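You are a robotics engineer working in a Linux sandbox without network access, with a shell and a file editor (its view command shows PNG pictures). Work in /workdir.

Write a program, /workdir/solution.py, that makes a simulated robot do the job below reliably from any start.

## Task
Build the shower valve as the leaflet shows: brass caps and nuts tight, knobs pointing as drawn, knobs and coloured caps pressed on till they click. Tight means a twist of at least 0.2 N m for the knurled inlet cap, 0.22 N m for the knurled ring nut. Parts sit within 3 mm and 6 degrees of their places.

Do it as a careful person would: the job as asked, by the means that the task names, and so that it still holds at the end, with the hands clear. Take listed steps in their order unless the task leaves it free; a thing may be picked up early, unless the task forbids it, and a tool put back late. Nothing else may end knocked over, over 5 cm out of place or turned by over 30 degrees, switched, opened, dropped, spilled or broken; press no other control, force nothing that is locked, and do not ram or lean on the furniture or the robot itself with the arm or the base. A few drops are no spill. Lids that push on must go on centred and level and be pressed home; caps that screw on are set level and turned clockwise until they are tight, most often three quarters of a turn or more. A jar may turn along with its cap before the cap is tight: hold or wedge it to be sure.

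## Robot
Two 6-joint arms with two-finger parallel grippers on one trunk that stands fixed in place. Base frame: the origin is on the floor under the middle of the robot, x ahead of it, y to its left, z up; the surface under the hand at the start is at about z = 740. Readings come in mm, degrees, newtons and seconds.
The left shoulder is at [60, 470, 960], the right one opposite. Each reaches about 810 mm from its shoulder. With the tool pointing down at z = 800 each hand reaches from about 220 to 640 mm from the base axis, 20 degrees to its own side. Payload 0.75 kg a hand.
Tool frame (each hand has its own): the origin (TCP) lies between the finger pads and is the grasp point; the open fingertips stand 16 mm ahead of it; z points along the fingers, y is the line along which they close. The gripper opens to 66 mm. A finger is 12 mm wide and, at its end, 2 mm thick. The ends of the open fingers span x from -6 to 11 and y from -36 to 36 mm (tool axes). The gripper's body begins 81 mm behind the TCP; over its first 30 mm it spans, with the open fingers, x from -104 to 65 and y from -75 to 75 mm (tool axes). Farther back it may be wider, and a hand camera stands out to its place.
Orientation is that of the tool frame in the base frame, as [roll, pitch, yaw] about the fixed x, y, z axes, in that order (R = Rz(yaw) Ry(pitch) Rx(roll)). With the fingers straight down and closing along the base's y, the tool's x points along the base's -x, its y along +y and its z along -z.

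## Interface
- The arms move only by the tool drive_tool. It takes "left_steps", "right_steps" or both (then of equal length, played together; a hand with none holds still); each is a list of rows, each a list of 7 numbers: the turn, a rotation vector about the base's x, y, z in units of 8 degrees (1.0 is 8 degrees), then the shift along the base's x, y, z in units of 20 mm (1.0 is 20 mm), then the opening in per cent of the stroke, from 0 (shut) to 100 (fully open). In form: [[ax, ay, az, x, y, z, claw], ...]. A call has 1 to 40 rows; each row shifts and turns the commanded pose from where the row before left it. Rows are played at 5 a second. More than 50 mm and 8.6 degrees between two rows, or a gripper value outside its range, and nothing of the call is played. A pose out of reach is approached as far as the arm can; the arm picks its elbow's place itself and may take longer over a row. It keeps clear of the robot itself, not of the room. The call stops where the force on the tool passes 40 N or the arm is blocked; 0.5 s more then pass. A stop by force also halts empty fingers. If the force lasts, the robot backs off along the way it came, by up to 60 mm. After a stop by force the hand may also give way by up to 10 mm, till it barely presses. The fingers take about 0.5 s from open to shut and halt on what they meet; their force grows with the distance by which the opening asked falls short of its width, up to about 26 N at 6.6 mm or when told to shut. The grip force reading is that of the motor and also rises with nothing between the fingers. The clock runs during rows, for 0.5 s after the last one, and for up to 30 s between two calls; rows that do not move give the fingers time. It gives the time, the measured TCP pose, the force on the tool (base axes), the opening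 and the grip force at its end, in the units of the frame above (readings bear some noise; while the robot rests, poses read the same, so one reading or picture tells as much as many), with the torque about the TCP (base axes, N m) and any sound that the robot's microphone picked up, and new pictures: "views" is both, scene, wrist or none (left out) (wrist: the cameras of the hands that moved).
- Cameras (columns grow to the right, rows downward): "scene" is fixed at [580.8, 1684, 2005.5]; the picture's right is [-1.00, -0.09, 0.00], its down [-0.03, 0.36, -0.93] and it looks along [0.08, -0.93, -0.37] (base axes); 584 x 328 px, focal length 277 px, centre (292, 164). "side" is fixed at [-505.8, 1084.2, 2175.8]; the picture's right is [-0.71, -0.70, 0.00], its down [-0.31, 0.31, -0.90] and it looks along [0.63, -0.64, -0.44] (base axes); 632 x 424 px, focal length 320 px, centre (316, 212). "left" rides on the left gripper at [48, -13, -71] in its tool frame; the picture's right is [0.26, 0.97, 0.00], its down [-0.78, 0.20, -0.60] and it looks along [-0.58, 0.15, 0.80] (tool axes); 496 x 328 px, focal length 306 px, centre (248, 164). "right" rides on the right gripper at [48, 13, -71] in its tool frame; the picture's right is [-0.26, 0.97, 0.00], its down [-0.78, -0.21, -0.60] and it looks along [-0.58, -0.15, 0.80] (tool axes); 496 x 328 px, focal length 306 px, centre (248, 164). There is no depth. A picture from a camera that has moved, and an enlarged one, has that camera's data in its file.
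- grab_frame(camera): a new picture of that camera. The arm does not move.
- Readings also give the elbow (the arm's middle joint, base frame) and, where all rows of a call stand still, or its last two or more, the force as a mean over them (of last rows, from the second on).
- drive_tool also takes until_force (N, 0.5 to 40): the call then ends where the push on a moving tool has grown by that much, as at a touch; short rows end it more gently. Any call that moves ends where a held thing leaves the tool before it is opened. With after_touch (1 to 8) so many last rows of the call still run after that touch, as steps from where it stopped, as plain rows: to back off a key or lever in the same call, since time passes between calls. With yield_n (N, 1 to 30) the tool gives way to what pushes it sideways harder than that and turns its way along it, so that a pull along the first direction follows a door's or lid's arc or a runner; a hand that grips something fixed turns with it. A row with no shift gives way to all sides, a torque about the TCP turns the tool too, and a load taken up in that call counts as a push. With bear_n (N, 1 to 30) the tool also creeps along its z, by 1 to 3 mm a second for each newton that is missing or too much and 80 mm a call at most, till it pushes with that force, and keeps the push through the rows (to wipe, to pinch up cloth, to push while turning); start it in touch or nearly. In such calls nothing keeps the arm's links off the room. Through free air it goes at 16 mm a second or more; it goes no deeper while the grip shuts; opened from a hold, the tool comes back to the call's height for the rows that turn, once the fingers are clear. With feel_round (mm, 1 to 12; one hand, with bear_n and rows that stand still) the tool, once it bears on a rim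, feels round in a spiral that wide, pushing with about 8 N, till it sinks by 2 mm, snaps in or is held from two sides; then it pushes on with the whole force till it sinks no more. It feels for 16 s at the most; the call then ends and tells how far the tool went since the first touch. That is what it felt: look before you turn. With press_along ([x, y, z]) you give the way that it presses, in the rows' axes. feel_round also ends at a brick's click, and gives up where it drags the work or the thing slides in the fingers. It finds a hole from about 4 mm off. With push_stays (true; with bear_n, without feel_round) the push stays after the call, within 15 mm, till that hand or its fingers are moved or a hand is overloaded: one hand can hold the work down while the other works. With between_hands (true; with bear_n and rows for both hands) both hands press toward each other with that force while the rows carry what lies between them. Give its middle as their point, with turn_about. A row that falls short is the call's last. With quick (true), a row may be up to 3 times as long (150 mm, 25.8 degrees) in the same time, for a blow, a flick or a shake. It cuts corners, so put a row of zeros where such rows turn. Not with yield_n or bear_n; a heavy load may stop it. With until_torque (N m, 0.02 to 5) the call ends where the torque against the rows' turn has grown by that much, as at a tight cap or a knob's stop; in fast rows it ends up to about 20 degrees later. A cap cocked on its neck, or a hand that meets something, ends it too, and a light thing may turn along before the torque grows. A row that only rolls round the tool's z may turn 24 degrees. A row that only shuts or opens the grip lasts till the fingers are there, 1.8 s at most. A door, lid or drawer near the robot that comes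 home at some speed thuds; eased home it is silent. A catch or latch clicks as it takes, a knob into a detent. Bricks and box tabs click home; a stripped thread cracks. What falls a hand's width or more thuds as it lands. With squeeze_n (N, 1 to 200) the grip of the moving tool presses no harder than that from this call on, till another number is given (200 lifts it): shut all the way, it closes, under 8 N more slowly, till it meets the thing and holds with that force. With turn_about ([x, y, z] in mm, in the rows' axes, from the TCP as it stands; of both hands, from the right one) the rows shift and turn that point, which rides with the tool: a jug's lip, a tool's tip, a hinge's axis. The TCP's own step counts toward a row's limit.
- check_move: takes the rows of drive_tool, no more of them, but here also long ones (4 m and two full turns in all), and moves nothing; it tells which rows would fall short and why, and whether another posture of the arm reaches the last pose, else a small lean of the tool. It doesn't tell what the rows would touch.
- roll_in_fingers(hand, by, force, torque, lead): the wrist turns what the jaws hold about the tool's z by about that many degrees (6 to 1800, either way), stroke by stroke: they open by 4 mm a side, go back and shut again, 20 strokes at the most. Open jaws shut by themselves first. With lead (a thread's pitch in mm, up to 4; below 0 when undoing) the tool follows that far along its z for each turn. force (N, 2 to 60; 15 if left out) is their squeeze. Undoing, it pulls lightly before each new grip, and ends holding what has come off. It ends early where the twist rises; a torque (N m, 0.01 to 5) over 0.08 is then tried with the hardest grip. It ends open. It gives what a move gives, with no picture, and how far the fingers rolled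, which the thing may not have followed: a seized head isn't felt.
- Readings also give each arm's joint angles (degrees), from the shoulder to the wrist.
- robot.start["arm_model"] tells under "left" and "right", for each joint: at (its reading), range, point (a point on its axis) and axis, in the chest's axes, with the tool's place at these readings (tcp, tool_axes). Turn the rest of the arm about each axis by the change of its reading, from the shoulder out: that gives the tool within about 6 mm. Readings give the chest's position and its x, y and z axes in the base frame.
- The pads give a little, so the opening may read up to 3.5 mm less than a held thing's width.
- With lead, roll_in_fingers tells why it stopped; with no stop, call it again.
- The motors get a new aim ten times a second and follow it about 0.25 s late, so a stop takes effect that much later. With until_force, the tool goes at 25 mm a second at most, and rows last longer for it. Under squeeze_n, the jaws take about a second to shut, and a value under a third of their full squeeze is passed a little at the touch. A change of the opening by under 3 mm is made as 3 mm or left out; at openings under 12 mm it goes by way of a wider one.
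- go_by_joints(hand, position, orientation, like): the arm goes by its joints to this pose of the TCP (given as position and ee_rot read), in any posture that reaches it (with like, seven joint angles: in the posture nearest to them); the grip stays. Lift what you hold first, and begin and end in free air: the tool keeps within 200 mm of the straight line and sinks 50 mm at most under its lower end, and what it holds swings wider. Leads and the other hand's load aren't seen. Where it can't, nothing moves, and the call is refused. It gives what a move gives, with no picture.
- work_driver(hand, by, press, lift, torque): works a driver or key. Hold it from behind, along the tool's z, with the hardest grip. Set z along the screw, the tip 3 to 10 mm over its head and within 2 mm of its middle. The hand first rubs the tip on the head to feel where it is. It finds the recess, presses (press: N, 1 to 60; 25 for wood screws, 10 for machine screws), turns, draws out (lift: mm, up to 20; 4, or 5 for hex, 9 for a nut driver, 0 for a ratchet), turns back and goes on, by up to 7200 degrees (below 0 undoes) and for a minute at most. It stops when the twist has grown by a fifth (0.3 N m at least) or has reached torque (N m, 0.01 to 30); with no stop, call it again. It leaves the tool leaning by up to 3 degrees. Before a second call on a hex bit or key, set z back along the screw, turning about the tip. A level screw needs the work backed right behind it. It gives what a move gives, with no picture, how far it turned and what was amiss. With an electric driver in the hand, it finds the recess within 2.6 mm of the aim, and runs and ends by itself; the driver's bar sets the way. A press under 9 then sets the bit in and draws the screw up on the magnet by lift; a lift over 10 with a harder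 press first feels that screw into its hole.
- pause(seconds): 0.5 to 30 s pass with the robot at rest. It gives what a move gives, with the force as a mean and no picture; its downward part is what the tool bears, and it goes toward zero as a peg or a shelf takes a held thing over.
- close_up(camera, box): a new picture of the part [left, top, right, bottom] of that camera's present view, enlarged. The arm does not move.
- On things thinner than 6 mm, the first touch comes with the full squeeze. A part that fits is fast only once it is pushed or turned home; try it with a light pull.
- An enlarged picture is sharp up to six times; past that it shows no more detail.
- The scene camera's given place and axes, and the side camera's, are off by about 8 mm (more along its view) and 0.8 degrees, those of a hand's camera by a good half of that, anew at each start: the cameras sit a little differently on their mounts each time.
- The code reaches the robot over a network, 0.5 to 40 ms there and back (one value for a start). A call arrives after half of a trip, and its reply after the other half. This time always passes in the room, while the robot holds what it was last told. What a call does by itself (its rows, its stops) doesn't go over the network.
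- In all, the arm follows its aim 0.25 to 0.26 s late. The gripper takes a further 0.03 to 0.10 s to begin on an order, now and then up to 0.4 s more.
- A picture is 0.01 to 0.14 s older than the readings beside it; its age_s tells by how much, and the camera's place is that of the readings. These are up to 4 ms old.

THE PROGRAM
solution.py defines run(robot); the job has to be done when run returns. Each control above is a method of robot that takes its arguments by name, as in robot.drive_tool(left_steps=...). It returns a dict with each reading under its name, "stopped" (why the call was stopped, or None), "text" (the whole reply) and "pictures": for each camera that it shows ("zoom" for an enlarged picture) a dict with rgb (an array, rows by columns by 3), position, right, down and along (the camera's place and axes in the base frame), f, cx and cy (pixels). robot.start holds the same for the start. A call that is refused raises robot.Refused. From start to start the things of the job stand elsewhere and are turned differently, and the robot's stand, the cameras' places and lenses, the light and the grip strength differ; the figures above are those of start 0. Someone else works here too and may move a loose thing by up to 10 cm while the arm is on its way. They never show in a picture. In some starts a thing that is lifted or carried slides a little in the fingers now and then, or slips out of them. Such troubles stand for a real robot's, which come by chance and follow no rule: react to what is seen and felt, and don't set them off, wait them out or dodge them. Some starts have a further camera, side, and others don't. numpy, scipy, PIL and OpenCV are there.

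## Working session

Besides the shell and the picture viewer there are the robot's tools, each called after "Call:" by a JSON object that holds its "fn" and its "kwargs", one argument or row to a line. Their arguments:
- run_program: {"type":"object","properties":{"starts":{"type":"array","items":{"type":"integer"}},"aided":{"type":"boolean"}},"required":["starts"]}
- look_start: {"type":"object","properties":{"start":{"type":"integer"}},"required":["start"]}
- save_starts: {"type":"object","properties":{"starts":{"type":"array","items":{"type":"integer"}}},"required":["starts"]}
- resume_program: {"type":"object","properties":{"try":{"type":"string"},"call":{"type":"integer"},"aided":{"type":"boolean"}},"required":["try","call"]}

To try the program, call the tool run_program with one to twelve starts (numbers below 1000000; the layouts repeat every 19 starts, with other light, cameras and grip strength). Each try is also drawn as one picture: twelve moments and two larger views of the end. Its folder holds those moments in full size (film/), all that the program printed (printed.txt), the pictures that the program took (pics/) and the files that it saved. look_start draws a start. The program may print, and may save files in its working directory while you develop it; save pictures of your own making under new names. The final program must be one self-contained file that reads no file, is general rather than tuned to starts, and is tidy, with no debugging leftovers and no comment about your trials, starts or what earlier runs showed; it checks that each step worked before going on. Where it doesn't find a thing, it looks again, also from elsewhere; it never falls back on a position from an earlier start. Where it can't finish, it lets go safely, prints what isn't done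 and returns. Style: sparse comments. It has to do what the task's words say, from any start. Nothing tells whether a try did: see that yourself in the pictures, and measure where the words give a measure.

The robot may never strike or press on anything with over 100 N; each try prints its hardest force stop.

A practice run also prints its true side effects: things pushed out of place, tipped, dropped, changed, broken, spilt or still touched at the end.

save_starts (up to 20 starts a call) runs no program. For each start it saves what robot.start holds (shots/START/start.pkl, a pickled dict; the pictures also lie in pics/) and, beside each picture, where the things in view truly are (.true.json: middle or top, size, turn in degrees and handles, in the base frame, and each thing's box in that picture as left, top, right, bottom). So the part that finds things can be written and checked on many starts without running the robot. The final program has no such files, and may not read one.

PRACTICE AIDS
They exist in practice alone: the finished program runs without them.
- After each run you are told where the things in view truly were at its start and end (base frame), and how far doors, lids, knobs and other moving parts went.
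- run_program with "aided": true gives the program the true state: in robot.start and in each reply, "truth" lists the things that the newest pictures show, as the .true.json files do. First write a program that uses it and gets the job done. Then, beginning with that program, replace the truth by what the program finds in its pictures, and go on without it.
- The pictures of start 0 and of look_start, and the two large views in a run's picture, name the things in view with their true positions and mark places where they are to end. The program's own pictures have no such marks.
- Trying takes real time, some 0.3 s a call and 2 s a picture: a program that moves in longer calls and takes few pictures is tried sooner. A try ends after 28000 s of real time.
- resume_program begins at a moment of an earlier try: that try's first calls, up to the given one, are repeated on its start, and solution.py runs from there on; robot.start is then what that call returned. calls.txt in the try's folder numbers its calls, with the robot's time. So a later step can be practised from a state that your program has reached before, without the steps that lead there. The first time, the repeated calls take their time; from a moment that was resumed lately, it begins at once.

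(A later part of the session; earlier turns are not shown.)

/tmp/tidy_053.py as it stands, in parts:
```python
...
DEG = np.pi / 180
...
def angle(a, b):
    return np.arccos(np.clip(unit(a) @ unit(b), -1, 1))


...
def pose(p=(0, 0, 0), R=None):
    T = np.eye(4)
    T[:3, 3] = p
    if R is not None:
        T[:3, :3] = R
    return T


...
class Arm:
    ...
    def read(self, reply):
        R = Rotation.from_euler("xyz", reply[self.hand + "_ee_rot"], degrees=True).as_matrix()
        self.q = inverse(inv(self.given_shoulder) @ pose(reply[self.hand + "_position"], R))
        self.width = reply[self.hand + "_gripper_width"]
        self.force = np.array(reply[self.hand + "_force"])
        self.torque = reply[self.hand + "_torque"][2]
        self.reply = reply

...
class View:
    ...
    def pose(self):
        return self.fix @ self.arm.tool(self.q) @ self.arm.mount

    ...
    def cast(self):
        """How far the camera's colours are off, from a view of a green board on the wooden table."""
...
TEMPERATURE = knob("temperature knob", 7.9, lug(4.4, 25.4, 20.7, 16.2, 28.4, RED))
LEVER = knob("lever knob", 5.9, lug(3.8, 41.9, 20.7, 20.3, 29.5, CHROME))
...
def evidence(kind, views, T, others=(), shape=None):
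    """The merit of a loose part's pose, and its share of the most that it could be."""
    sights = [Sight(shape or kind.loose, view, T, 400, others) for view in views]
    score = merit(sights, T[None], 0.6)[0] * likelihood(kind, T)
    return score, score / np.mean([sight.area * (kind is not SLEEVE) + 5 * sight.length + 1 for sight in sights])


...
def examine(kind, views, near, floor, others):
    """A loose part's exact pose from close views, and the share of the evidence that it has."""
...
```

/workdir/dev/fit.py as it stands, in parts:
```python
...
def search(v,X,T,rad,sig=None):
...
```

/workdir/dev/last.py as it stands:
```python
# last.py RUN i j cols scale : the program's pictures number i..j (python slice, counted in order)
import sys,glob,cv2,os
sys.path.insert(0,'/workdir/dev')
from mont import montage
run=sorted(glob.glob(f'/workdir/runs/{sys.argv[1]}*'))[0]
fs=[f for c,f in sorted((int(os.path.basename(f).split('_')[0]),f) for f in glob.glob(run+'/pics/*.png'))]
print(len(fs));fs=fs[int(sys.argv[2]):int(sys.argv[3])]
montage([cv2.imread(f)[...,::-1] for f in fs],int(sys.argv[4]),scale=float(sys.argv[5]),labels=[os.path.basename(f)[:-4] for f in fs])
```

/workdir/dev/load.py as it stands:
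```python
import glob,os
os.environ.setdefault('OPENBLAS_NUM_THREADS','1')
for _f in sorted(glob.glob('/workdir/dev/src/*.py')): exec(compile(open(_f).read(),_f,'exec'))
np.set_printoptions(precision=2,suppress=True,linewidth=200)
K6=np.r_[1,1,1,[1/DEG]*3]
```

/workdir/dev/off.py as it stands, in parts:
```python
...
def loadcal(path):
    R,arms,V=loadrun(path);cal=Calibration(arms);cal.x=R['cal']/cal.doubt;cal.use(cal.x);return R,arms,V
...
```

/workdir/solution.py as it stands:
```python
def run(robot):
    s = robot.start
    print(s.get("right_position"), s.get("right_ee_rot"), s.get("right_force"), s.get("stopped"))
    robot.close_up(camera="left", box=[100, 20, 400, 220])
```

Call:
{"fn": "resume_program", "kwargs": {
  "try": "053_start205",
  "call": 1191
}}

```text
start 205: the program ran to its end; ended at 1580 s after 1 calls; force stops 0; side effects: sv flow tip is still touched; picture: runs/055_start205/film.png
truly, at the start (base frame, mm): shower valve body middle [497.0, -20.0, 770.0], turned -108.0 degrees; check valve insert middle [429.0, 349.0, 760.0], turned -68.0 degrees; chrome sleeve middle [461.0, -222.0, 768.0], turned 163.0 degrees; check valve insert middle [289.0, 380.0, 760.0], turned -124.0 degrees; chrome sleeve middle [441.0, -415.0, 770.0], turned -141.0 degrees; thermostat cartridge middle [320.0, 166.0, 780.0], turned 46.0 degrees; flow cartridge middle [522.0, 191.0, 780.0], turned -31.0 degrees; stop ring middle [553.0, 263.0, 753.0], turned 133.0 degrees; cover plate middle [522.0, -358.0, 760.0], turned -90.0 degrees; knurled inlet cap middle [384.0, 187.0, 760.0], turned 83.0 degrees; knurled inlet cap middle [349.0, 256.0, 760.0], turned -2.0 degrees; knurled ring nut middle [419.0, 403.0, 753.0], turned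 -139.0 degrees; knurled ring nut middle [442.0, 249.0, 756.0], turned 120.0 degrees; temperature knob middle [393.0, -226.0, 763.0], turned -12.0 degrees; lever knob middle [343.0, -357.0, 764.0], turned -90.0 degrees; index cap middle [408.0, -326.0, 755.0], turned 78.0 degrees
truly, at the end (base frame, mm): shower valve body middle [379.0, -86.0, 770.0], turned 151.0 degrees; check valve insert middle [470.0, -133.0, 778.0], turned 151.0 degrees; chrome sleeve middle [348.0, -64.0, 797.0], turned 179.0 degrees; chrome sleeve middle [414.0, -101.0, 797.0], turned -101.0 degrees; flow cartridge middle [348.0, -64.0, 807.0], turned 150.0 degrees; stop ring middle [414.0, -100.0, 823.0], turned 77.0 degrees; cover plate middle [380.0, -83.0, 792.0], turned 151.0 degrees; knurled inlet cap middle [292.0, -32.0, 782.0], turned 17.0 degrees; knurled ring nut middle [348.0, -64.0, 800.0], turned 162.0 degrees; knurled ring nut middle [414.0, -101.0, 800.0], turned 69.0 degrees; temperature knob middle [415.0, -99.0, 837.0], turned 151.0 degrees; lever knob middle [353.0, -55.0, 837.0], turned 151.0 degrees; index cap middle [314.0, -221.0, 771.0], turned 179.0 degrees; valve trim board middle [432.0, -358.0, 748.0], turned -90.0 degrees; valve parts board middle [424.0, 268.0, 744.0], turned -87.0 degrees; green plug middle [624.0, 307.0, 754.0], turned -90.0 degrees
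[303.3, -215.8, 776.0] [-177.5, 36.1, 85.5] [1.9, 1.6, -2.0] None
```

Call:
{"fn": "resume_program", "kwargs": {
  "try": "053_start205",
  "call": 1192
}}

```text
start 205: the program ran to its end; ended at 1588 s after 1 calls; force stops 0; side effects: sv flow tip is still touched; picture: runs/056_start205/film.png
truly, at the start (base frame, mm): shower valve body middle [497.0, -20.0, 770.0], turned -108.0 degrees; check valve insert middle [429.0, 349.0, 760.0], turned -68.0 degrees; chrome sleeve middle [461.0, -222.0, 768.0], turned 163.0 degrees; check valve insert middle [289.0, 380.0, 760.0], turned -124.0 degrees; chrome sleeve middle [441.0, -415.0, 770.0], turned -141.0 degrees; thermostat cartridge middle [320.0, 166.0, 780.0], turned 46.0 degrees; flow cartridge middle [522.0, 191.0, 780.0], turned -31.0 degrees; stop ring middle [553.0, 263.0, 753.0], turned 133.0 degrees; cover plate middle [522.0, -358.0, 760.0], turned -90.0 degrees; knurled inlet cap middle [384.0, 187.0, 760.0], turned 83.0 degrees; knurled inlet cap middle [349.0, 256.0, 760.0], turned -2.0 degrees; knurled ring nut middle [419.0, 403.0, 753.0], turned -139.0 degrees; knurled ring nut middle [442.0, 249.0, 756.0], turned 120.0 degrees; temperature knob middle [393.0, -226.0, 763.0], turned -12.0 degrees; lever knob middle [343.0, -357.0, 764.0], turned -90.0 degrees; index cap middle [408.0, -326.0, 755.0], turned 78.0 degrees
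truly, at the end (base frame, mm): shower valve body middle [379.0, -86.0, 770.0], turned 151.0 degrees; chrome sleeve middle [348.0, -64.0, 797.0], turned 179.0 degrees; chrome sleeve middle [414.0, -101.0, 797.0], turned -101.0 degrees; flow cartridge middle [348.0, -64.0, 807.0], turned 150.0 degrees; cover plate middle [380.0, -83.0, 792.0], turned 151.0 degrees; knurled inlet cap middle [292.0, -32.0, 782.0], turned 17.0 degrees; knurled inlet cap middle [470.0, -132.0, 782.0], turned -159.0 degrees; temperature knob middle [415.0, -99.0, 837.0], turned 151.0 degrees; lever knob middle [353.0, -55.0, 837.0], turned 151.0 degrees; index cap middle [414.0, -101.0, 853.0], turned 101.0 degrees; index cap middle [350.0, -301.0, 782.0], turned -65.0 degrees; valve trim board middle [432.0, -358.0, 748.0], turned -90.0 degrees; valve parts board middle [424.0, 268.0, 744.0], turned -87.0 degrees; red plug middle [624.0, -493.0, 754.0], turned -90.0 degrees; cable board middle [715.0, -430.0, 744.0], turned -90.0 degrees; yellow lead middle [745.0, -388.0, 751.0]
[345.3, -292.5, 786.9] [175.5, -40.3, -122.5] [-2.2, -2.8, 1.7] None
```

Call:
{"fn": "resume_program", "kwargs": {
  "try": "053_start205",
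  "call": 1212
}}

```text
start 205: the program ran to its end; ended at 1613 s after 1 calls; force stops 0; side effects: sv flow tip is still touched; picture: runs/057_start205/film.png
truly, at the start (base frame, mm): shower valve body middle [497.0, -20.0, 770.0], turned -108.0 degrees; check valve insert middle [429.0, 349.0, 760.0], turned -68.0 degrees; chrome sleeve middle [461.0, -222.0, 768.0], turned 163.0 degrees; check valve insert middle [289.0, 380.0, 760.0], turned -124.0 degrees; chrome sleeve middle [441.0, -415.0, 770.0], turned -141.0 degrees; thermostat cartridge middle [320.0, 166.0, 780.0], turned 46.0 degrees; flow cartridge middle [522.0, 191.0, 780.0], turned -31.0 degrees; stop ring middle [553.0, 263.0, 753.0], turned 133.0 degrees; cover plate middle [522.0, -358.0, 760.0], turned -90.0 degrees; knurled inlet cap middle [384.0, 187.0, 760.0], turned 83.0 degrees; knurled inlet cap middle [349.0, 256.0, 760.0], turned -2.0 degrees; knurled ring nut middle [419.0, 403.0, 753.0], turned -139.0 degrees; knurled ring nut middle [442.0, 249.0, 756.0], turned 120.0 degrees; temperature knob middle [393.0, -226.0, 763.0], turned -12.0 degrees; lever knob middle [343.0, -357.0, 764.0], turned -90.0 degrees; index cap middle [408.0, -326.0, 755.0], turned 78.0 degrees
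truly, at the end (base frame, mm): shower valve body middle [380.0, -85.0, 770.0], turned 151.0 degrees; chrome sleeve middle [349.0, -64.0, 797.0], turned -178.0 degrees; chrome sleeve middle [416.0, -98.0, 797.0], turned -103.0 degrees; flow cartridge middle [349.0, -63.0, 807.0], turned 151.0 degrees; cover plate middle [382.0, -81.0, 809.0], turned 152.0 degrees; knurled inlet cap middle [293.0, -32.0, 782.0], turned 18.0 degrees; knurled inlet cap middle [472.0, -130.0, 782.0], turned -158.0 degrees; temperature knob middle [417.0, -97.0, 837.0], turned 151.0 degrees; lever knob middle [354.0, -54.0, 837.0], turned 151.0 degrees; index cap middle [415.0, -99.0, 853.0], turned 102.0 degrees; index cap middle [352.0, -299.0, 775.0], turned -65.0 degrees; valve trim board middle [432.0, -358.0, 748.0], turned -90.0 degrees; valve parts board middle [424.0, 268.0, 744.0], turned -87.0 degrees; red plug middle [624.0, -493.0, 754.0], turned -90.0 degrees; cable board middle [715.0, -430.0, 744.0], turned -90.0 degrees; yellow lead middle [745.0, -388.0, 751.0]
[353.1, -298.8, 791.2] [176.8, 1.2, -160.8] [0.4, -1.0, -2.1] None
```

```bash
cd /workdir/dev; cp /tmp/tidy_053.py ../solution.py; cat ../runs/050_start193/solution.py | head -70; cat ../runs/053_start200/printed.txt; ls ../runs/053_start200/pics/*.png | wc -l; ls ../runs/053_start200/pics/ | grep png | sort -n | head -40 | tr '\n' ' '
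```

```text
import numpy as np
SEED, N, YAW = 6, 330, 4
def run(robot):
    rng = np.random.default_rng(SEED)
    r = robot.drive_tool(right_steps=[[0, 0, 0, 0, 0, 0, 100.0]] * 4)
    home = np.array(robot.start['right_position']); spin = np.zeros(3); out = []
    for i in range(N):
        d = 0.4 * (home + rng.uniform(-1, 1, 3) * (1, 1.5, 1) - r['right_position'])
        to = rng.uniform(-0.5, 0.5, 3) + (0, 0, YAW * (-1) ** i)
        r = robot.drive_tool(right_steps=[[*map(float, (to - spin) / 16), *map(float, d / 40), 100.0]] * 2)
        spin = to
        r = robot.drive_tool(right_steps=[[0, 0, 0, 0, 0, 0, 0.0]], squeeze_n=200)
        out.append([*r['right_position'], r['right_force'][2], r['right_gripper_width']])
        if r['stopped'] or r['right_gripper_width'] < 55:
            print(i, r['stopped'], r.get('heard'), out[-2:], r['right_ee_rot'])
            break
        r = robot.drive_tool(right_steps=[[0, 0, 0, 0, 0, 0, 100.0]])
    print(len(out), np.round(np.percentile(out, (5, 50, 95), axis=0), 1).tolist(), r['right_ee_rot'])
Trying again: the stop ring is no longer where it was
Trying again: the grip on the lever knob failed
Trying again: the grip on the lever knob failed
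Trying again: the red cap did not go in
Trying again: the red cap did not go in
Trying again: the red cap did not go in
Trying again: the red cap did not go in
Trying again: the red cap did not go in
Trying again: the red cap did not go in
Trying again: the red cap did not go in
Trying again: the red cap did not go in
Stopped: the red cap did not go in
Not done: red cap, blue cap
360
000_left.png 000_right.png 000_scene.png 004_left.png 006_left.png 009_left.png 011_left.png 013_left.png 016_left.png 018_left.png 020_left.png 023_left.png 025_left.png 027_left.png 030_left.png 032_left.png 034_left.png 037_left.png 039_left.png 041_left.png 045_right.png 048_right.png 050_right.png 053_right.png 055_right.png 057_right.png 060_right.png 062_right.png 064_right.png 067_right.png 069_right.png 071_right.png 074_right.png 076_right.png 078_right.png 092_left.png 095_zoom.png 097_zoom.png 099_zoom.png 108_zoom.png 
```

```bash
cd /workdir/dev; export OPENBLAS_NUM_THREADS=1; python last.py 053_start200 0 32 8 0.39; cat off.py; cat t_dots.py; cat hooks.py
```

```text
360
exec(open('/workdir/dev/load.py').read())
import pickle,time,sys
from mont import montage
class FakeRobot:
    def __init__(s,start):s.start=start
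def loadrun(path):
    R=pickle.load(open(path,'rb'));rb=FakeRobot(R['start']);arms=[Arm(rb,h) for h in('left','right')];V=[]
    for d in R['D']:
        if d['pic']['rgb'].ndim<3:d['pic']['rgb']=cv2.imdecode(d['pic']['rgb'],1)
        a=arms[d['h']=='right'];a.q=d['q'];a.width=d['w'];v=View(d['pic'],a);v.tag=d['tag'];V.append(v)
    return R,arms,V
def draw(v,items,k=1,gamma=1):
    img=np.uint8(255*(v.rgb/255)**gamma);img=cv2.resize(img,None,fx=k,fy=k,interpolation=cv2.INTER_CUBIC)
    for shape,T,*c in items:
        E=shape.outline(apply(inv(T),v.pose()[:3,3]))
        for p in v.project(apply(T,E[:,:3]))*k-.5:
            if abs(p).max()<3000:cv2.circle(img,tuple(int(x) for x in np.round(p*8)),5,c[0] if c else (0,255,255),-1,cv2.LINE_AA,3)
    return img
def loadcal(path):
    R,arms,V=loadrun(path);cal=Calibration(arms);cal.x=R['cal']/cal.doubt;cal.use(cal.x);return R,arms,V
STARTS=(2,3,5,8,10,14,16,17)
def run12(s):return loadcal(f'/workdir/runs/012_start{s}/log.pkl')
exec(open('/workdir/dev/off.py').read())
import re,glob
for run in sys.argv[1:]:
  for d in sorted(glob.glob(f'/workdir/runs/{run}*')):
    try:R,arms,V=loadcal(d+'/log.pkl')
    except Exception as e:continue
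    for a in arms:a.cast=next(v for v in V if v.arm is a).cast()
    L=open(d+'/log.txt').read().split('\n')
    for i,l in enumerate(L):
        m=re.search(r'inspect cover plate \[([^\]]*)\] (\S+) (\S+) \[\((.*?)\)',l)
        if not m or float(m[3])<.45:continue
        tr=eval(m[4]);mid=np.array(m[1].split(),float)
        vs=[V[int(x.split()[-1])] for x in L[i+1:i+3] if 'show' in x]
        T,sh=examine(PLATE,vs,pose(mid-PLATE.shape.middle,rot(tr[3]*DEG*Z)),756,[])
        print(d[-7:],round(sh,2),face_up(vs,T),face_up(vs,T@spun(np.pi)),[int(sample(np.float32(v.colours()[c]),v.project(apply(T,[[(x,y,z)]])))[0,0]) for x,y,z,*_,c in PLATE.shape.tubes for v in vs],flush=True)
    del R,V
# dev-only logging
import pickle,time
KEYS=('stopped','text','t','truth','pictures');MOVES=[];D=[];TR={};TAG=['']
class Spy:
    def __init__(s,robot):
        s._r=robot;s.start=robot.start;s.Refused=robot.Refused;s.calls=0;s.t=0;s.note(robot.start)
    def note(s,r):
        s.t=r.get('t',s.t)
        for t in r.get('truth') or []:TR[(t['name'],tuple(t['centre']))]=t
    def __getattr__(s,n):
        f=getattr(s._r,n)
        def g(**k):
            r=f(**k);s.calls+=1;s.note(r);s.last=r
            for key in r:
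                if key=='heard':note('HEARD',r[key])
            if r.get('stopped'):note('STOP',n,r['stopped'][:110])
            if n not in('grab_frame','close_up'):MOVES.append((s.calls,{a:b for a,b in r.items() if a.startswith(('left_','right_')) and 'elbow' not in a and a.split('_')[0]+'_steps' in k}))
            return r
        return g
_pic=Arm.picture
def _picture(self,point=None,span=None):
    q=self.q;v=_pic(self,point,span);dq=norm(gap(self.tool(),self.tool(q))[:3]);v.index=len(D)
    D.append(dict(h=self.hand,q=v.q,w=v.width,pic=dict(rgb=cv2.imencode('.png',v.rgb)[1],f=v.f,cx=v.centre[0],cy=v.centre[1]),tag=TAG[0],T=v.pose(),t=self.robot.t));return v
Arm.picture=_picture
def dump(robot,bench,**k):
    c=bench.calibration
    pickle.dump(dict(start=robot.start,D=D,moves=MOVES,truth=list(TR.values()),cal=(c.x*c.doubt)[:42],body=bench.body and bench.body.T,boards=[b.T for b in bench.boards],**k),open('log.pkl','wb'))
LOG=open('log.txt','w');RB=[None];NS=[0]
def note(*a):
    print(f'[{RB[0].calls} t{RB[0].t:.0f}]' if RB[0] else '',*[round(x,2) if isinstance(x,float) else x for x in a],file=LOG,flush=True)
def show(v,items,more=[]):
    img=v.rgb.copy()
    for k,(shape,T) in enumerate(items):
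        E=Sight(shape,v,T,1,[o for j,o in enumerate(items) if j!=k]+more).all_edges
        for p in v.project(apply(T,E[:,:3]))-.5:
            if abs(p).max()<3000:cv2.circle(img,tuple(int(x) for x in np.round(p*8)),6,((0,255,255),(255,0,255))[k%2],-1,cv2.LINE_AA,3)
    cv2.imwrite(f'show_{v.index:03d}.jpg',img[...,::-1]);note('show',v.index)
import types
def save_state(name,job):
    rb=job.bench.robot
    class P(pickle.Pickler):
        def persistent_id(s,o):
            if o is rb:return 'robot'
            if isinstance(o,(Kind,Shape)):
                for n,g in globals().items():
                    if g is o:return n
                    if isinstance(g,Kind) and g.shape is o:return n+'.shape'
            if isinstance(o,type) and o.__name__ in globals() and globals()[o.__name__] is o:return o.__name__
    P(open(f'state_{name}.pkl','wb')).dump((job,rb.start,rb.calls,TR));note('STATE',name,'call',rb.calls)
def load_state(path,rb):
    class U(pickle.Unpickler):
        def persistent_load(s,n):return rb if n=='robot' else eval(n)
    job,start,calls,tr=U(open(path,'rb')).load();TR.update(tr)
    for a in job.bench.arms:a.read(rb.start);a.__dict__.setdefault('load',np.zeros(6))
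    rb.start=start;rb.calls=calls
    return job
KINDS=dict(check=CHECK,inlet=INLET_CAP,thermostat=THERMOSTAT,flow=FLOW,nut=NUT,stop=STOP,sleeve=SLEEVE,plate=PLATE,temperature=TEMPERATURE,lever=LEVER)
def kind_of(t):
    if 'size' not in t:return None
    if 'index' in t['name']:return RED_CAP if t['size'][0]>23 else BLUE_CAP
    return next((K for k,K in KINDS.items() if k in t['name']),None)
def brief(r,*names):
    return [(t['name'],t['centre'],t.get('yaw'),t.get('tilt'),t.get('foot_top_z')) for t in r.get('truth') or [] if any(n in t['name'] for n in names)]
def truth_near(kind,U):
    return [(*map(int,t['centre']),t['yaw'],t['tilt'],t['foot_top_z'][0]) for t in RB[0].last.get('truth') or [] if kind_of(t) is kind and norm(np.subtract(t['centre'],U[:3,3])[:2])<25]
```

View /tmp/m.png

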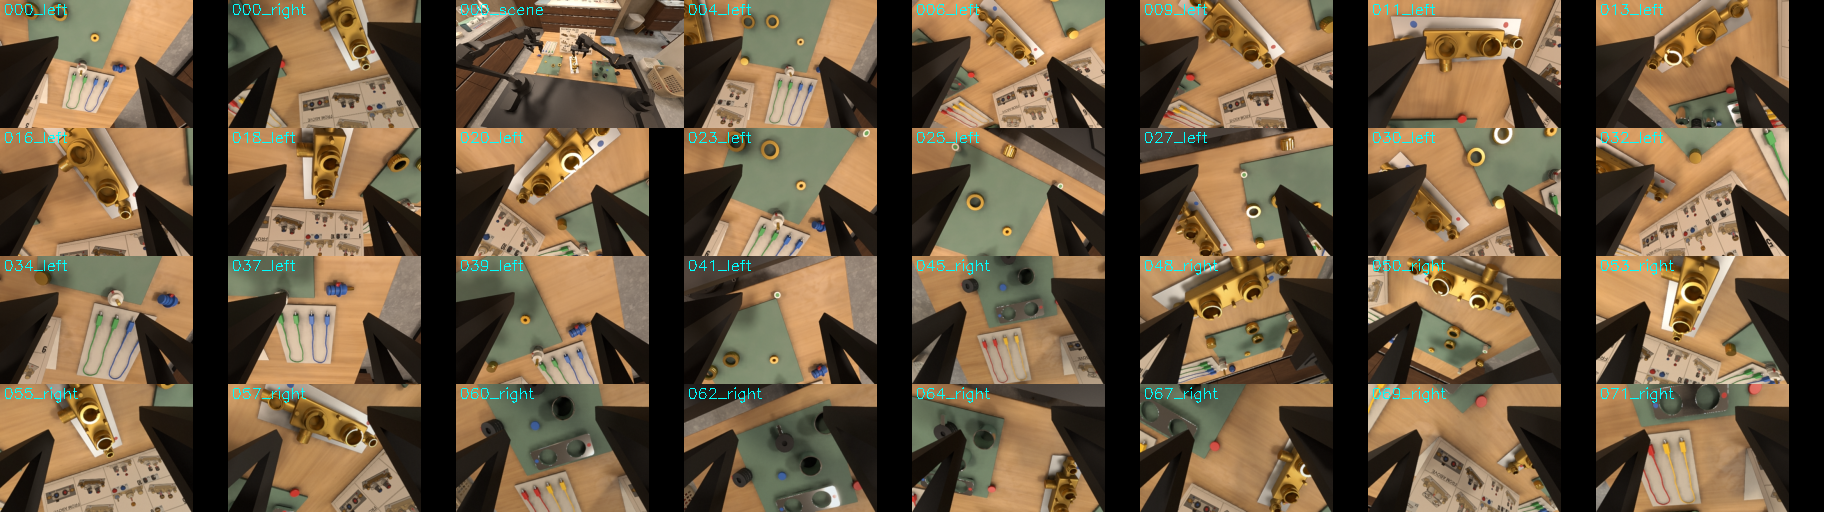

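```bash
cd /workdir/dev; for i in 041 042 043 044 045 046 047 048 049 050 051 052; do echo "== $i"; ls -d ../runs/${i}_*; head -4 ../runs/${i}_*/solution.py | cut -c1-160 | tail -3; cut -c1-330 ../runs/${i}_*/printed.txt | tail -3; done
```

```text
== 041
../runs/041_start193
def run(robot):
    rng = np.random.default_rng(1)
    at = np.zeros(3)
0 stopped in row 1 (right hand): the force on the tool passed its limit at 52 N (the readings are from after the stop); the commanded pose is now the measured one thud
767.8/1/43.3
== 042
../runs/042_start193
def run(robot):
    rng = np.random.default_rng(1)
    at = np.zeros(3)
0 stopped in row 1 (right hand): the force on the tool passed its limit at 52 N (the readings are from after the stop); the commanded pose is now the measured one thud
1 67.8/1
== 043
../runs/043_start193
def run(robot):
    rng = np.random.default_rng(1)
    at = np.zeros(3)
120 67.0/3 64.4/1 64.4/7 64.6/3 64.7/3 64.5/3 64.3/3 64.5/10 64.7/7 64.7/2 64.3/10 64.4/8 64.7/2 64.5/2 64.3/9 64.4/7 64.5/4 65.0/3 64.6/2 64.4/8 64.5/5 64.4/8 64.6/8 64.5/8 64.9/2 64.4/3 64.7/5 64.4/8 64.3/4 64.4/7
== 044
../runs/044_start193
def run(robot):
    rng = np.random.default_rng(2)
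    r = robot.drive_tool(right_steps=[[0, 0, 0, 0, 0, 0, 100.0]] * 3)
46 None None [[559.5, -301.9, 769.5, 6.9, 58.7], [558.3, -303.4, 764.7, 2.5, 41.2]]
47 [[556.0, -303.3, 764.5, -0.3, 58.7], [558.6, -301.6, 767.0, 1.6, 58.8], [560.2, -300.4, 772.1, 7.5, 58.8]]
== 045
../runs/045_start193
SEED, SQ, N = 3, 200, 500
def run(robot):
    rng = np.random.default_rng(SEED)
44 None None [[560.5, -300.5, 768.1, 0.9, 560.1, -300.6, 767.2, 2.8, 58.7], [560.9, -301.5, 768.2, -0.2, 559.4, -301.0, 768.2, 0.2, 40.7]] [176.8, 0.6, 86.4]
45 [[556.5, -303.3, 764.5, -0.6, 556.4, -303.0, 764.5, -0.3, 58.7], [558.8, -301.5, 766.4, 0.6, 558.8, -301.6, 766.3, 1.5, 58.8], [561.4, -300.1, 771.1, 5.1, 561.0, -299.8, 771.9, 6.9, 58.8]]
== 046
../runs/046_start193
SEED, SQ, N = 3, 7, 350
def run(robot):
    rng = np.random.default_rng(SEED)
50 None None [[558.7, -303.4, 764.4, 7.7, 555.8, -302.9, 764.4, 6.7, 59.4], [559.2, -301.2, 770.5, 1.1, 561.8, -302.6, 770.4, 0.9, 43.5]] [177.1, -0.6, 86.9]
51 [[556.8, -303.0, 764.6, -0.6, 556.0, -302.9, 764.4, -0.4, 59.4], [558.6, -301.6, 767.1, 0.9, 558.5, -301.7, 766.9, 0.8, 59.4], [561.0, -299.8, 772.0, 7.0, 560.6, -299.9, 771.6, 6.6, 59.4]]
== 047
../runs/047_start193
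SEED, SQ, N, LEAN, SHIFT = 3, 200, 260, 16, 0
def run(robot):
    rng = np.random.default_rng(SEED)
87 None None [[558.8, -299.2, 767.3, 3.4, 59.1], [556.7, -303.5, 768.7, 0.1, 40.7]] [178.4, -15.3, 85.6]
88 [[556.6, -303.5, 764.2, -0.6, 58.7], [558.4, -301.5, 767.2, 0.9, 58.9], [561.0, -299.4, 771.8, 5.4, 59.1]] [178.4, -15.3, 85.6]
== 048
../runs/048_start193
SEED, SQ, N, LEAN, SHIFT = 4, 200, 300, 0, 12
def run(robot):
    rng = np.random.default_rng(SEED)
76 stopped in row 1 (right hand): the held thing left the tool; the commanded pose is now the measured one None [[558.0, -289.5, 766.6, 0.2, 58.7], [556.4, -287.7, 764.5, 2.6, 5.7]] [176.9, 0.1, 86.3]
77 [[556.6, -291.0, 764.5, -0.1, 58.7], [558.7, -289.4, 767.0, 1.0, 58.8], [560.2, -287.4, 770.9, 6.3, 59.1]] [176.9, 0.1, 86.3]
== 049
../runs/049_start193
def run(robot):
    rng = np.random.default_rng(5)
    robot.drive_tool(right_steps=[[0, 0, 0, 0, 0, 0, 100.0]] * 3)
held 1389.4 58.7
slid 1578.4 [[554.6, -303.0, 764.3, -0.2], [557.7, -301.5, 764.7, 3.9], [560.4, -299.6, 766.0, 10.8]]
== 050
../runs/050_start193
SEED, N, YAW = 6, 330, 4
def run(robot):
    rng = np.random.default_rng(SEED)
67 stopped in row 1 (right hand): the force on the tool passed its limit at 52 N (the readings are from after the stop); the commanded pose is now the measured one None [[559.6, -304.0, 769.3, 24.9, 59.4], [558.4, -306.0, 770.4, 7.0, 64.5]] [175.7, -0.6, 83.6]
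68 [[556.3, -305.1, 764.7, -0.3, 58.8], [559.0, -301.7, 768.6, 3.0, 59.4], [561.2, -298.7, 770.8, 24.2, 59.9]] [175.7, -0.6, 83.6]
== 051
../runs/051_start195
    r = robot.start
    print(r['t'], r['left_position'], r['left_ee_rot'], 'F', r['left_force'], r['left_torque'], 'w', r['left_gripper_width'], r['left_joint angles'], r.get('sto
    for c in ('right', 'left'):
698.8 [465.9, 88.2, 792.1] [178.8, -1.4, 16.1] F [-0.6, 2.1, -0.6] [-0.06, -0.07, 0.01] w 36.2 [43.5, 51.5, 0.0, 59.8, -0.7, 67.0, -120.2] None None
== 052
../runs/052_start195
    r = robot.start
    print(r['t'], r['left_position'], r['left_ee_rot'], 'F', r['left_force'], r['left_torque'], 'w', r['left_gripper_width'], r['left_joint angles'], r.get('sto
    for c in ('right', 'left'):
701.3 [455.8, 88.4, 783.9] [180.0, 0.7, 157.6] F [2.8, -4.4, -0.7] [-0.03, 0.01, 0.0] w 36.8 [44.0, 51.4, 0.0, 61.6, -0.2, 66.4, 21.7] stopped in row 10 (left hand): the arm was blocked (hand on something outside); the commanded pose is now the measured one None
```

```bash
cd /workdir/dev; cat > t_shallow.py <<'E'
import numpy as np
SEED, N, DZ = 7, 600, 6.3
def run(robot):
    rng = np.random.default_rng(SEED)
    r = robot.drive_tool(right_steps=[[0, 0, 0, 0, 0, DZ / 80, 100.0]] * 4)
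    home = np.array(robot.start['right_position']) + (0, 0, DZ); spin = np.zeros(3); out = []
    for i in range(N):
        d = 0.4 * (home + rng.uniform(-1, 1, 3) * (2, 1.5, 1) - r['right_position'])
        to = rng.uniform(-0.7, 0.7, 3)
        r = robot.drive_tool(right_steps=[[*map(float, (to - spin) / 16), *map(float, d / 40), 100.0]] * 2)
        spin = to
        r = robot.drive_tool(right_steps=[[0, 0, 0, 0, 0, 0, 0.0]], squeeze_n=200)
        out.append([*r['right_position'], r['right_force'][2], r['right_gripper_width']])
        if r['stopped'] or r['right_gripper_width'] < 55:
            print(i, r['stopped'], r.get('heard'), out[-2:], r['right_ee_rot'])
            break
        r = robot.drive_tool(right_steps=[[0, 0, 0, 0, 0, 0, 100.0]])
    print(len(out), np.round(np.percentile(out, (0, 5, 50, 95, 100), axis=0), 1).tolist(), r['right_ee_rot'])
E
cp t_shallow.py ../solution.py; export OPENBLAS_NUM_THREADS=1; python - <<'E'
import glob,os,json,numpy as np
r='/workdir/runs/053_start200/pics/'
fs=sorted((int(os.path.basename(f).split('_')[0]),f) for f in glob.glob(r+'*.png'))
for i,(n,f) in enumerate(fs):
    if i>150 and i<235:
        j=json.load(open(f[:-4]+'.json'));print(i,n,np.round(j['position']).astype(int).tolist(),end=' | ')
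E
python last.py 053_start200 176 224 8 0.39
```

```text
151 988 [264, -282, 950] | 152 990 [198, -190, 945] | 153 992 [253, -226, 889] | 154 1001 [318, -86, 966] | 155 1003 [320, -82, 951] | 156 1004 [186, 208, 958] | 157 1016 [318, -86, 915] | 158 1017 [185, 208, 956] | 159 1019 [324, -328, 952] | 160 1021 [275, -218, 946] | 161 1023 [321, -263, 888] | 162 1034 [254, -117, 967] | 163 1036 [254, -115, 951] | 164 1037 [185, 208, 956] | 165 1049 [254, -115, 916] | 166 1050 [185, 208, 955] | 167 1052 [398, -368, 961] | 168 1054 [375, -226, 951] | 169 1056 [460, -331, 863] | 170 1066 [274, -73, 944] | 171 1068 [276, -72, 929] | 172 1069 [185, 208, 955] | 173 1082 [274, -76, 893] | 174 1083 [185, 208, 955] | 175 1085 [262, -364, 953] | 176 1087 [213, -264, 946] | 177 1089 [256, -281, 878] | 178 1100 [360, -105, 961] | 179 1102 [361, -104, 945] | 180 1103 [185, 208, 955] | 181 1113 [358, -108, 950] | 182 1114 [185, 208, 955] | 183 1128 [320, -94, 971] | 184 1129 [185, 208, 955] | 185 1144 [323, -92, 977] | 186 1145 [185, 208, 955] | 187 1158 [321, -94, 971] | 188 1159 [185, 208, 955] | 189 1161 [282, -472, 965] | 190 1163 [286, -356, 959] | 191 1166 [308, -446, 874] | 192 1178 [236, -157, 1018] | 193 1180 [280, -470, 967] | 194 1182 [287, -359, 961] | 195 1184 [319, -425, 880] | 196 1195 [238, -157, 1019] | 197 1197 [276, -470, 966] | 198 1199 [286, -357, 959] | 199 1201 [317, -464, 872] | 200 1212 [304, -116, 965] | 201 1214 [306, -114, 948] | 202 1215 [185, 208, 954] | 203 1226 [302, -120, 952] | 204 1227 [185, 208, 954] | 205 1241 [249, -120, 968] | 206 1242 [185, 208, 954] | 207 1257 [252, -120, 972] | 208 1258 [185, 208, 954] | 209 1273 [253, -119, 971] | 210 1274 [185, 208, 954] | 211 1276 [423, -235, 963] | 212 1278 [382, -120, 964] | 213 1280 [456, -199, 852] | 214 1290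 [319, -84, 978] | 215 1292 [319, -85, 951] | 216 1293 [185, 208, 954] | 217 1311 [315, -88, 955] | 218 1312 [185, 208, 954] | 219 1329 [313, -91, 952] | 220 1330 [185, 208, 954] | 221 1347 [314, -91, 952] | 222 1348 [185, 208, 954] | 223 1367 [392, -223, 864] | 224 1376 [235, -154, 1021] | 225 1378 [302, -112, 993] | 226 1379 [302, -112, 993] | 227 1380 [185, 208, 954] | 228 1382 [398, -276, 969] | 229 1384 [352, -175, 957] | 230 1386 [396, -215, 859] | 231 1397 [318, -86, 972] | 232 1399 [319, -84, 958] | 233 1400 [185, 208, 954] | 234 1417 [318, -87, 954] | 360
```

Call:
{"fn": "resume_program", "kwargs": {
  "try": "038_start193",
  "call": 823
}}

```text
start 193: the program ran to its end; ended at 1442 s after 249 calls; force stops 0; side effects: sv plate is still touched; picture: runs/058_start193/film.png
truly, at the start (base frame, mm): shower valve body middle [480.0, 37.0, 770.0], turned -82.0 degrees; check valve insert middle [593.0, 301.0, 760.0], turned 95.0 degrees; chrome sleeve middle [415.0, -397.0, 770.0], turned -163.0 degrees; check valve insert middle [476.0, 372.0, 760.0], turned 26.0 degrees; chrome sleeve middle [600.0, -171.0, 767.0], turned 7.0 degrees; thermostat cartridge middle [427.0, 355.0, 780.0], turned -95.0 degrees; flow cartridge middle [533.0, 292.0, 780.0], turned -101.0 degrees; stop ring middle [342.0, 371.0, 752.0], turned -164.0 degrees; cover plate middle [558.0, -302.0, 760.0], turned -95.0 degrees; knurled inlet cap middle [577.0, 231.0, 760.0], turned -166.0 degrees; knurled inlet cap middle [422.0, 203.0, 760.0], turned 145.0 degrees; knurled ring nut middle [395.0, 295.0, 756.0], turned 27.0 degrees; knurled ring nut middle [495.0, 453.0, 755.0], turned -101.0 degrees; temperature knob middle [476.0, -229.0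, 764.0], turned -124.0 degrees; lever knob middle [362.0, -291.0, 764.0], turned -16.0 degrees; index cap middle [336.0, -174.0, 749.0], turned 107.0 degrees
truly, at the end (base frame, mm): shower valve body middle [425.0, -80.0, 770.0], turned -12.0 degrees; check valve insert middle [325.0, -63.0, 778.0], turned 160.0 degrees; chrome sleeve middle [387.0, -77.0, 797.0], turned -133.0 degrees; check valve insert middle [525.0, -106.0, 778.0], turned 74.0 degrees; chrome sleeve middle [462.0, -92.0, 797.0], turned 14.0 degrees; thermostat cartridge middle [388.0, -76.0, 807.0], turned -12.0 degrees; flow cartridge middle [462.0, -92.0, 807.0], turned -12.0 degrees; cover plate middle [558.0, -297.0, 760.0], turned -96.0 degrees; knurled inlet cap middle [524.0, -105.0, 782.0], turned -133.0 degrees; knurled inlet cap middle [325.0, -63.0, 782.0], turned -133.0 degrees; knurled ring nut middle [387.0, -76.0, 800.0], turned 79.0 degrees; knurled ring nut middle [462.0, -92.0, 800.0], turned -147.0 degrees; temperature knob middle [476.0, -229.0, 764.0], turned -124.0 degrees; lever knob middle [362.0, -291.0, 764.0], turned -16.0 degrees; valve trim board middle [468.0, -294.0, 748.0], turned -95.0 degrees; cable board middle [765.0, -380.0, 744.0], turned -90.0 degrees
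82 None None [[556.3, -302.0, 771.0, 0.4, 58.7], [561.2, -302.7, 780.6, 0.5, 0.0]] [177.8, 0.5, 86.1]
83 [[554.1, -304.0, 765.8, -0.9, 0.0], [555.5, -303.3, 769.0, -0.6, 58.7], [558.0, -301.5, 773.9, 0.4, 58.8], [561.1, -300.0, 778.1, 4.2, 58.8], [561.7, -298.4, 780.6, 6.2, 59.1]] [177.8, 0.5, 86.1]
```

View /tmp/m.png

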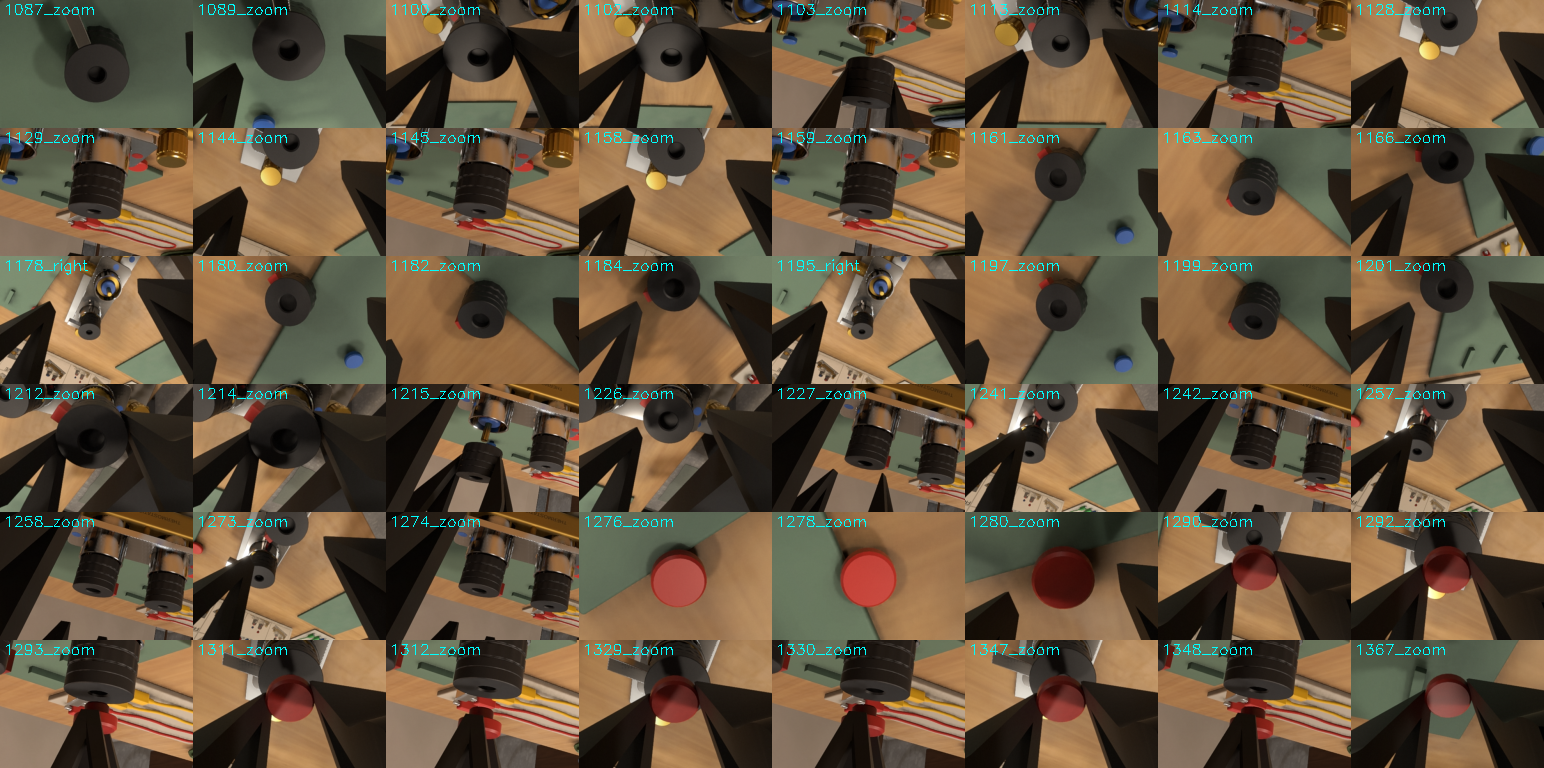

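```bash
cd /workdir/dev; cat > t_shallow.py <<'E'
import numpy as np
SEED, N, DZ = 8, 450, 6.5
def run(robot):
    rng = np.random.default_rng(SEED)
    r = robot.drive_tool(right_steps=[[0, 0, 0, 0, 0, DZ / 80, 100.0]] * 4)
    home = np.array(robot.start['right_position']) + (0, 0, DZ); spin = np.zeros(3); out = []
    for i in range(N):
        goal = home + rng.uniform(-1, 1, 3) * (2, 1.5, 0)
        to = rng.uniform(-0.5, 0.5, 3) * (1, 1, 2)
        for k in range(25):
            d = 0.35 * (goal - r['right_position'])
            r = robot.drive_tool(right_steps=[[*map(float, (to - spin) / 8), *map(float, d / 20), 100.0]])
            spin = to
            if 772.5 < r['right_position'][2] < 776.8:
                break
        r = robot.drive_tool(right_steps=[[0, 0, 0, 0, 0, 0, 0.0]], squeeze_n=200)
        out.append([*r['right_position'], r['right_force'][2], r['right_gripper_width'], k])
        if r['stopped'] or r['right_gripper_width'] < 55:
            print(i, r['stopped'], r.get('heard'), out[-2:], r['right_ee_rot'])
            break
        r = robot.drive_tool(right_steps=[[0, 0, 0, 0, 0, 0, 100.0]])
    print(len(out), np.round(np.percentile(out, (0, 5, 50, 95, 100), axis=0), 1).tolist(), r['right_ee_rot'])
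    print('shift', np.round(np.percentile(np.abs(np.diff(np.array(out)[:, 0])), (25, 50, 75)), 1))
E
cp t_shallow.py ../solution.py
```

```text
(no output)
```

Call:
{"fn": "resume_program", "kwargs": {
  "try": "038_start193",
  "call": 823
}}

```text
start 193: the program ran to its end; ended at 1642 s after 510 calls; force stops 0; side effects: sv plate is still touched; picture: runs/059_start193/film.png
truly, at the start (base frame, mm): shower valve body middle [480.0, 37.0, 770.0], turned -82.0 degrees; check valve insert middle [593.0, 301.0, 760.0], turned 95.0 degrees; chrome sleeve middle [415.0, -397.0, 770.0], turned -163.0 degrees; check valve insert middle [476.0, 372.0, 760.0], turned 26.0 degrees; chrome sleeve middle [600.0, -171.0, 767.0], turned 7.0 degrees; thermostat cartridge middle [427.0, 355.0, 780.0], turned -95.0 degrees; flow cartridge middle [533.0, 292.0, 780.0], turned -101.0 degrees; stop ring middle [342.0, 371.0, 752.0], turned -164.0 degrees; cover plate middle [558.0, -302.0, 760.0], turned -95.0 degrees; knurled inlet cap middle [577.0, 231.0, 760.0], turned -166.0 degrees; knurled inlet cap middle [422.0, 203.0, 760.0], turned 145.0 degrees; knurled ring nut middle [395.0, 295.0, 756.0], turned 27.0 degrees; knurled ring nut middle [495.0, 453.0, 755.0], turned -101.0 degrees; temperature knob middle [476.0, -229.0, 764.0], turned -124.0 degrees; lever knob middle [362.0, -291.0, 764.0], turned -16.0 degrees; index cap middle [336.0, -174.0, 749.0], turned 107.0 degrees
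truly, at the end (base frame, mm): shower valve body middle [425.0, -80.0, 770.0], turned -12.0 degrees; chrome sleeve middle [387.0, -77.0, 797.0], turned -133.0 degrees; chrome sleeve middle [462.0, -92.0, 797.0], turned 14.0 degrees; thermostat cartridge middle [388.0, -76.0, 807.0], turned -12.0 degrees; flow cartridge middle [462.0, -92.0, 807.0], turned -12.0 degrees; stop ring middle [387.0, -76.0, 823.0], turned -105.0 degrees; cover plate middle [560.0, -296.0, 778.0], turned -95.0 degrees; knurled inlet cap middle [524.0, -105.0, 782.0], turned -133.0 degrees; knurled inlet cap middle [325.0, -63.0, 782.0], turned -133.0 degrees; temperature knob middle [501.0, -231.0, 764.0], turned -124.0 degrees; lever knob middle [387.0, -294.0, 764.0], turned -16.0 degrees; valve trim board middle [496.0, -296.0, 748.0], turned -95.0 degrees; yellow plug middle [674.0, -317.0, 754.0], turned -90.0 degrees; yellow plug middle [674.0, -359.0, 754.0], turned -90.0 degrees; red plug middle [674.0, -443.0, 754.0], turned -90.0 degrees; cable board middle [765.0, -380.0, 744.0], turned -90.0 degrees
107 None None [[555.4, -300.3, 775.0, 0.8, 58.8, 8], [558.8, -300.9, 774.3, 4.6, 7.1, 7]] [177.9, -0.2, 86.8]
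108 [[555.4, -304.2, 772.6, -1.3, 7.1, 0.0], [556.9, -302.9, 772.9, -0.6, 58.7, 0.0], [559.2, -301.0, 774.9, 0.5, 58.7, 0.0], [560.9, -300.0, 776.9, 6.0, 58.8, 8.0], [561.6, -299.1, 779.1, 8.1, 58.9, 10.0]] [177.9, -0.2, 86.8]
shift [0.3 0.7 1.6]
```

```bash
cd /workdir/dev; cp /tmp/tidy_053.py ../solution.py; export OPENBLAS_NUM_THREADS=1; ls ../runs/*/log.pkl | sed 's/.*runs.//;s/_start.*//' | sort | uniq -c | tr '\n' ' '; cat > t_knob.py <<'E'
exec(open('/workdir/dev/off.py').read())
import re,glob
for run in sys.argv[1:]:
  for d in sorted(glob.glob(f'/workdir/runs/{run}*')):
    try:R,arms,V=loadcal(d+'/log.pkl')
    except Exception as e:continue
    for a in arms:a.cast=next(v for v in V if v.arm is a).cast()
    L=open(d+'/log.txt').read().split('\n')
    for i,l in enumerate(L):
        m=re.search(r'inspect (temperature|lever) knob \[([^\]]*)\] (\S+) (\S+)',l)
        if not m or float(m[4])<.45:continue
        mid=np.array(m[2].split(),float)
        vs=[V[int(x.split()[-1])] for x in L[i+1:i+3] if 'show' in x]
        kinds=(TEMPERATURE,LEVER) if m[1]=='temperature' else (LEVER,TEMPERATURE)
        out=[]
        for k in kinds:
            T,sh=examine(k,vs,pose(mid-k.shape.middle),mid[2]-(16 if float(m[3])<20 else 20.7),[])
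            out.append((sh,evidence(k,vs,T)[0],angle(T[:3,2],Z)/DEG))
        print(d[-11:],m[1][:4],'tilt',round(float(m[3])),np.round(out,2).tolist(),'dshare',round(out[0][0]-out[1][0],3),'dmerit',round(out[0][1]-out[1][1]),flush=True)
    del R,V
E
(python t_knob.py 036 > /tmp/k1.txt 2>&1 &); python t_knob.py 033 > /tmp/k2.txt 2>&1; sleep 20; cat /tmp/k1.txt /tmp/k2.txt
```

```text
      1 005       1 006       1 007       1 008       1 009       2 011       8 012      11 013       1 014       1 015       1 018       1 019       1 020       1 021       1 022       1 023       2 024       1 025       8 026       8 033       8 036 36_start111 temp tilt 0 [[0.68, 2404.41, 0.0], [0.53, 1909.82, 0.01]] dshare 0.144 dmerit 495
36_start111 leve tilt 0 [[0.71, 2573.62, 0.01], [0.58, 1982.42, 0.01]] dshare 0.132 dmerit 591
36_start112 temp tilt 0 [[0.69, 2446.5, 0.01], [0.57, 2078.99, 0.01]] dshare 0.121 dmerit 368
36_start112 leve tilt 0 [[0.71, 2542.58, 0.01], [0.58, 1980.86, 0.01]] dshare 0.131 dmerit 562
36_start113 temp tilt 0 [[0.73, 2560.97, 0.01], [0.6, 2179.4, 0.01]] dshare 0.128 dmerit 382
36_start113 leve tilt 0 [[0.72, 2616.22, 0.0], [0.57, 1978.67, 0.01]] dshare 0.152 dmerit 638
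36_start117 temp tilt 0 [[0.72, 2562.39, 0.02], [0.58, 2045.07, 0.02]] dshare 0.134 dmerit 517
36_start117 leve tilt 0 [[0.71, 2543.64, 0.01], [0.56, 1919.71, 0.01]] dshare 0.151 dmerit 624
36_start119 temp tilt 0 [[0.72, 2553.95, 0.01], [0.58, 2064.67, 0.01]] dshare 0.138 dmerit 489
36_start119 leve tilt 0 [[0.69, 2484.87, 0.0], [0.55, 1925.54, 0.0]] dshare 0.132 dmerit 559
36_start120 temp tilt 0 [[0.7, 2477.85, 0.01], [0.57, 2040.91, 0.01]] dshare 0.133 dmerit 437
36_start120 leve tilt 0 [[0.69, 2457.21, 0.0], [0.54, 1824.33, 0.0]] dshare 0.147 dmerit 633
36_start121 temp tilt 0 [[0.66, 2311.29, 0.01], [0.58, 2029.99, 0.0]] dshare 0.085 dmerit 281
36_start121 leve tilt 0 [[0.67, 2353.87, 0.01], [0.53, 1809.64, 0.01]] dshare 0.138 dmerit 544
36_start124 temp tilt 17 [[0.67, 2337.08, 16.63], [0.6, 2181.01, 17.0]] dshare 0.066 dmerit 156
36_start124 leve tilt 0 [[0.68, 2448.92, 0.0], [0.54, 1872.05, 0.0]] dshare 0.132 dmerit 577
33_start103 temp tilt 0 [[0.64, 2286.11, 0.0], [0.56, 2017.55, 0.0]] dshare 0.082 dmerit 269
33_start103 leve tilt 0 [[0.69, 2513.68, 0.01], [0.58, 1991.93, 0.01]] dshare 0.106 dmerit 522
33_start104 temp tilt 0 [[0.68, 2363.25, 0.0], [0.56, 1936.92, 0.0]] dshare 0.12 dmerit 426
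33_start104 leve tilt 0 [[0.71, 2536.39, 0.0], [0.55, 1883.67, 0.0]] dshare 0.164 dmerit 653
33_start106 temp tilt 0 [[0.71, 2541.67, 0.0], [0.56, 2014.34, 0.0]] dshare 0.15 dmerit 527
33_start106 leve tilt 0 [[0.69, 2437.66, 0.01], [0.54, 1854.92, 0.01]] dshare 0.146 dmerit 583
33_start107 temp tilt 0 [[0.7, 2463.09, 0.0], [0.57, 2056.34, 0.0]] dshare 0.131 dmerit 407
33_start107 leve tilt 0 [[0.7, 2520.57, 0.01], [0.59, 2012.33, 0.01]] dshare 0.114 dmerit 508
33_start108 temp tilt 0 [[0.69, 2472.09, 0.01], [0.6, 2181.01, 0.01]] dshare 0.088 dmerit 291
33_start108 leve tilt 0 [[0.73, 2613.46, 0.01], [0.57, 2000.35, 0.01]] dshare 0.151 dmerit 613
33_start109 temp tilt 17 [[0.67, 2304.99, 16.93], [0.58, 2043.14, 17.77]] dshare 0.087 dmerit 262
33_start109 leve tilt 0 [[0.68, 2397.66, 0.01], [0.53, 1799.08, 0.0]] dshare 0.148 dmerit 599
33_start110 temp tilt 19 [[0.75, 2782.45, 18.72], [0.58, 2156.45, 19.02]] dshare 0.165 dmerit 626
33_start110 leve tilt 0 [[0.71, 2523.97, 0.0], [0.56, 1913.25, 0.01]] dshare 0.154 dmerit 611
```

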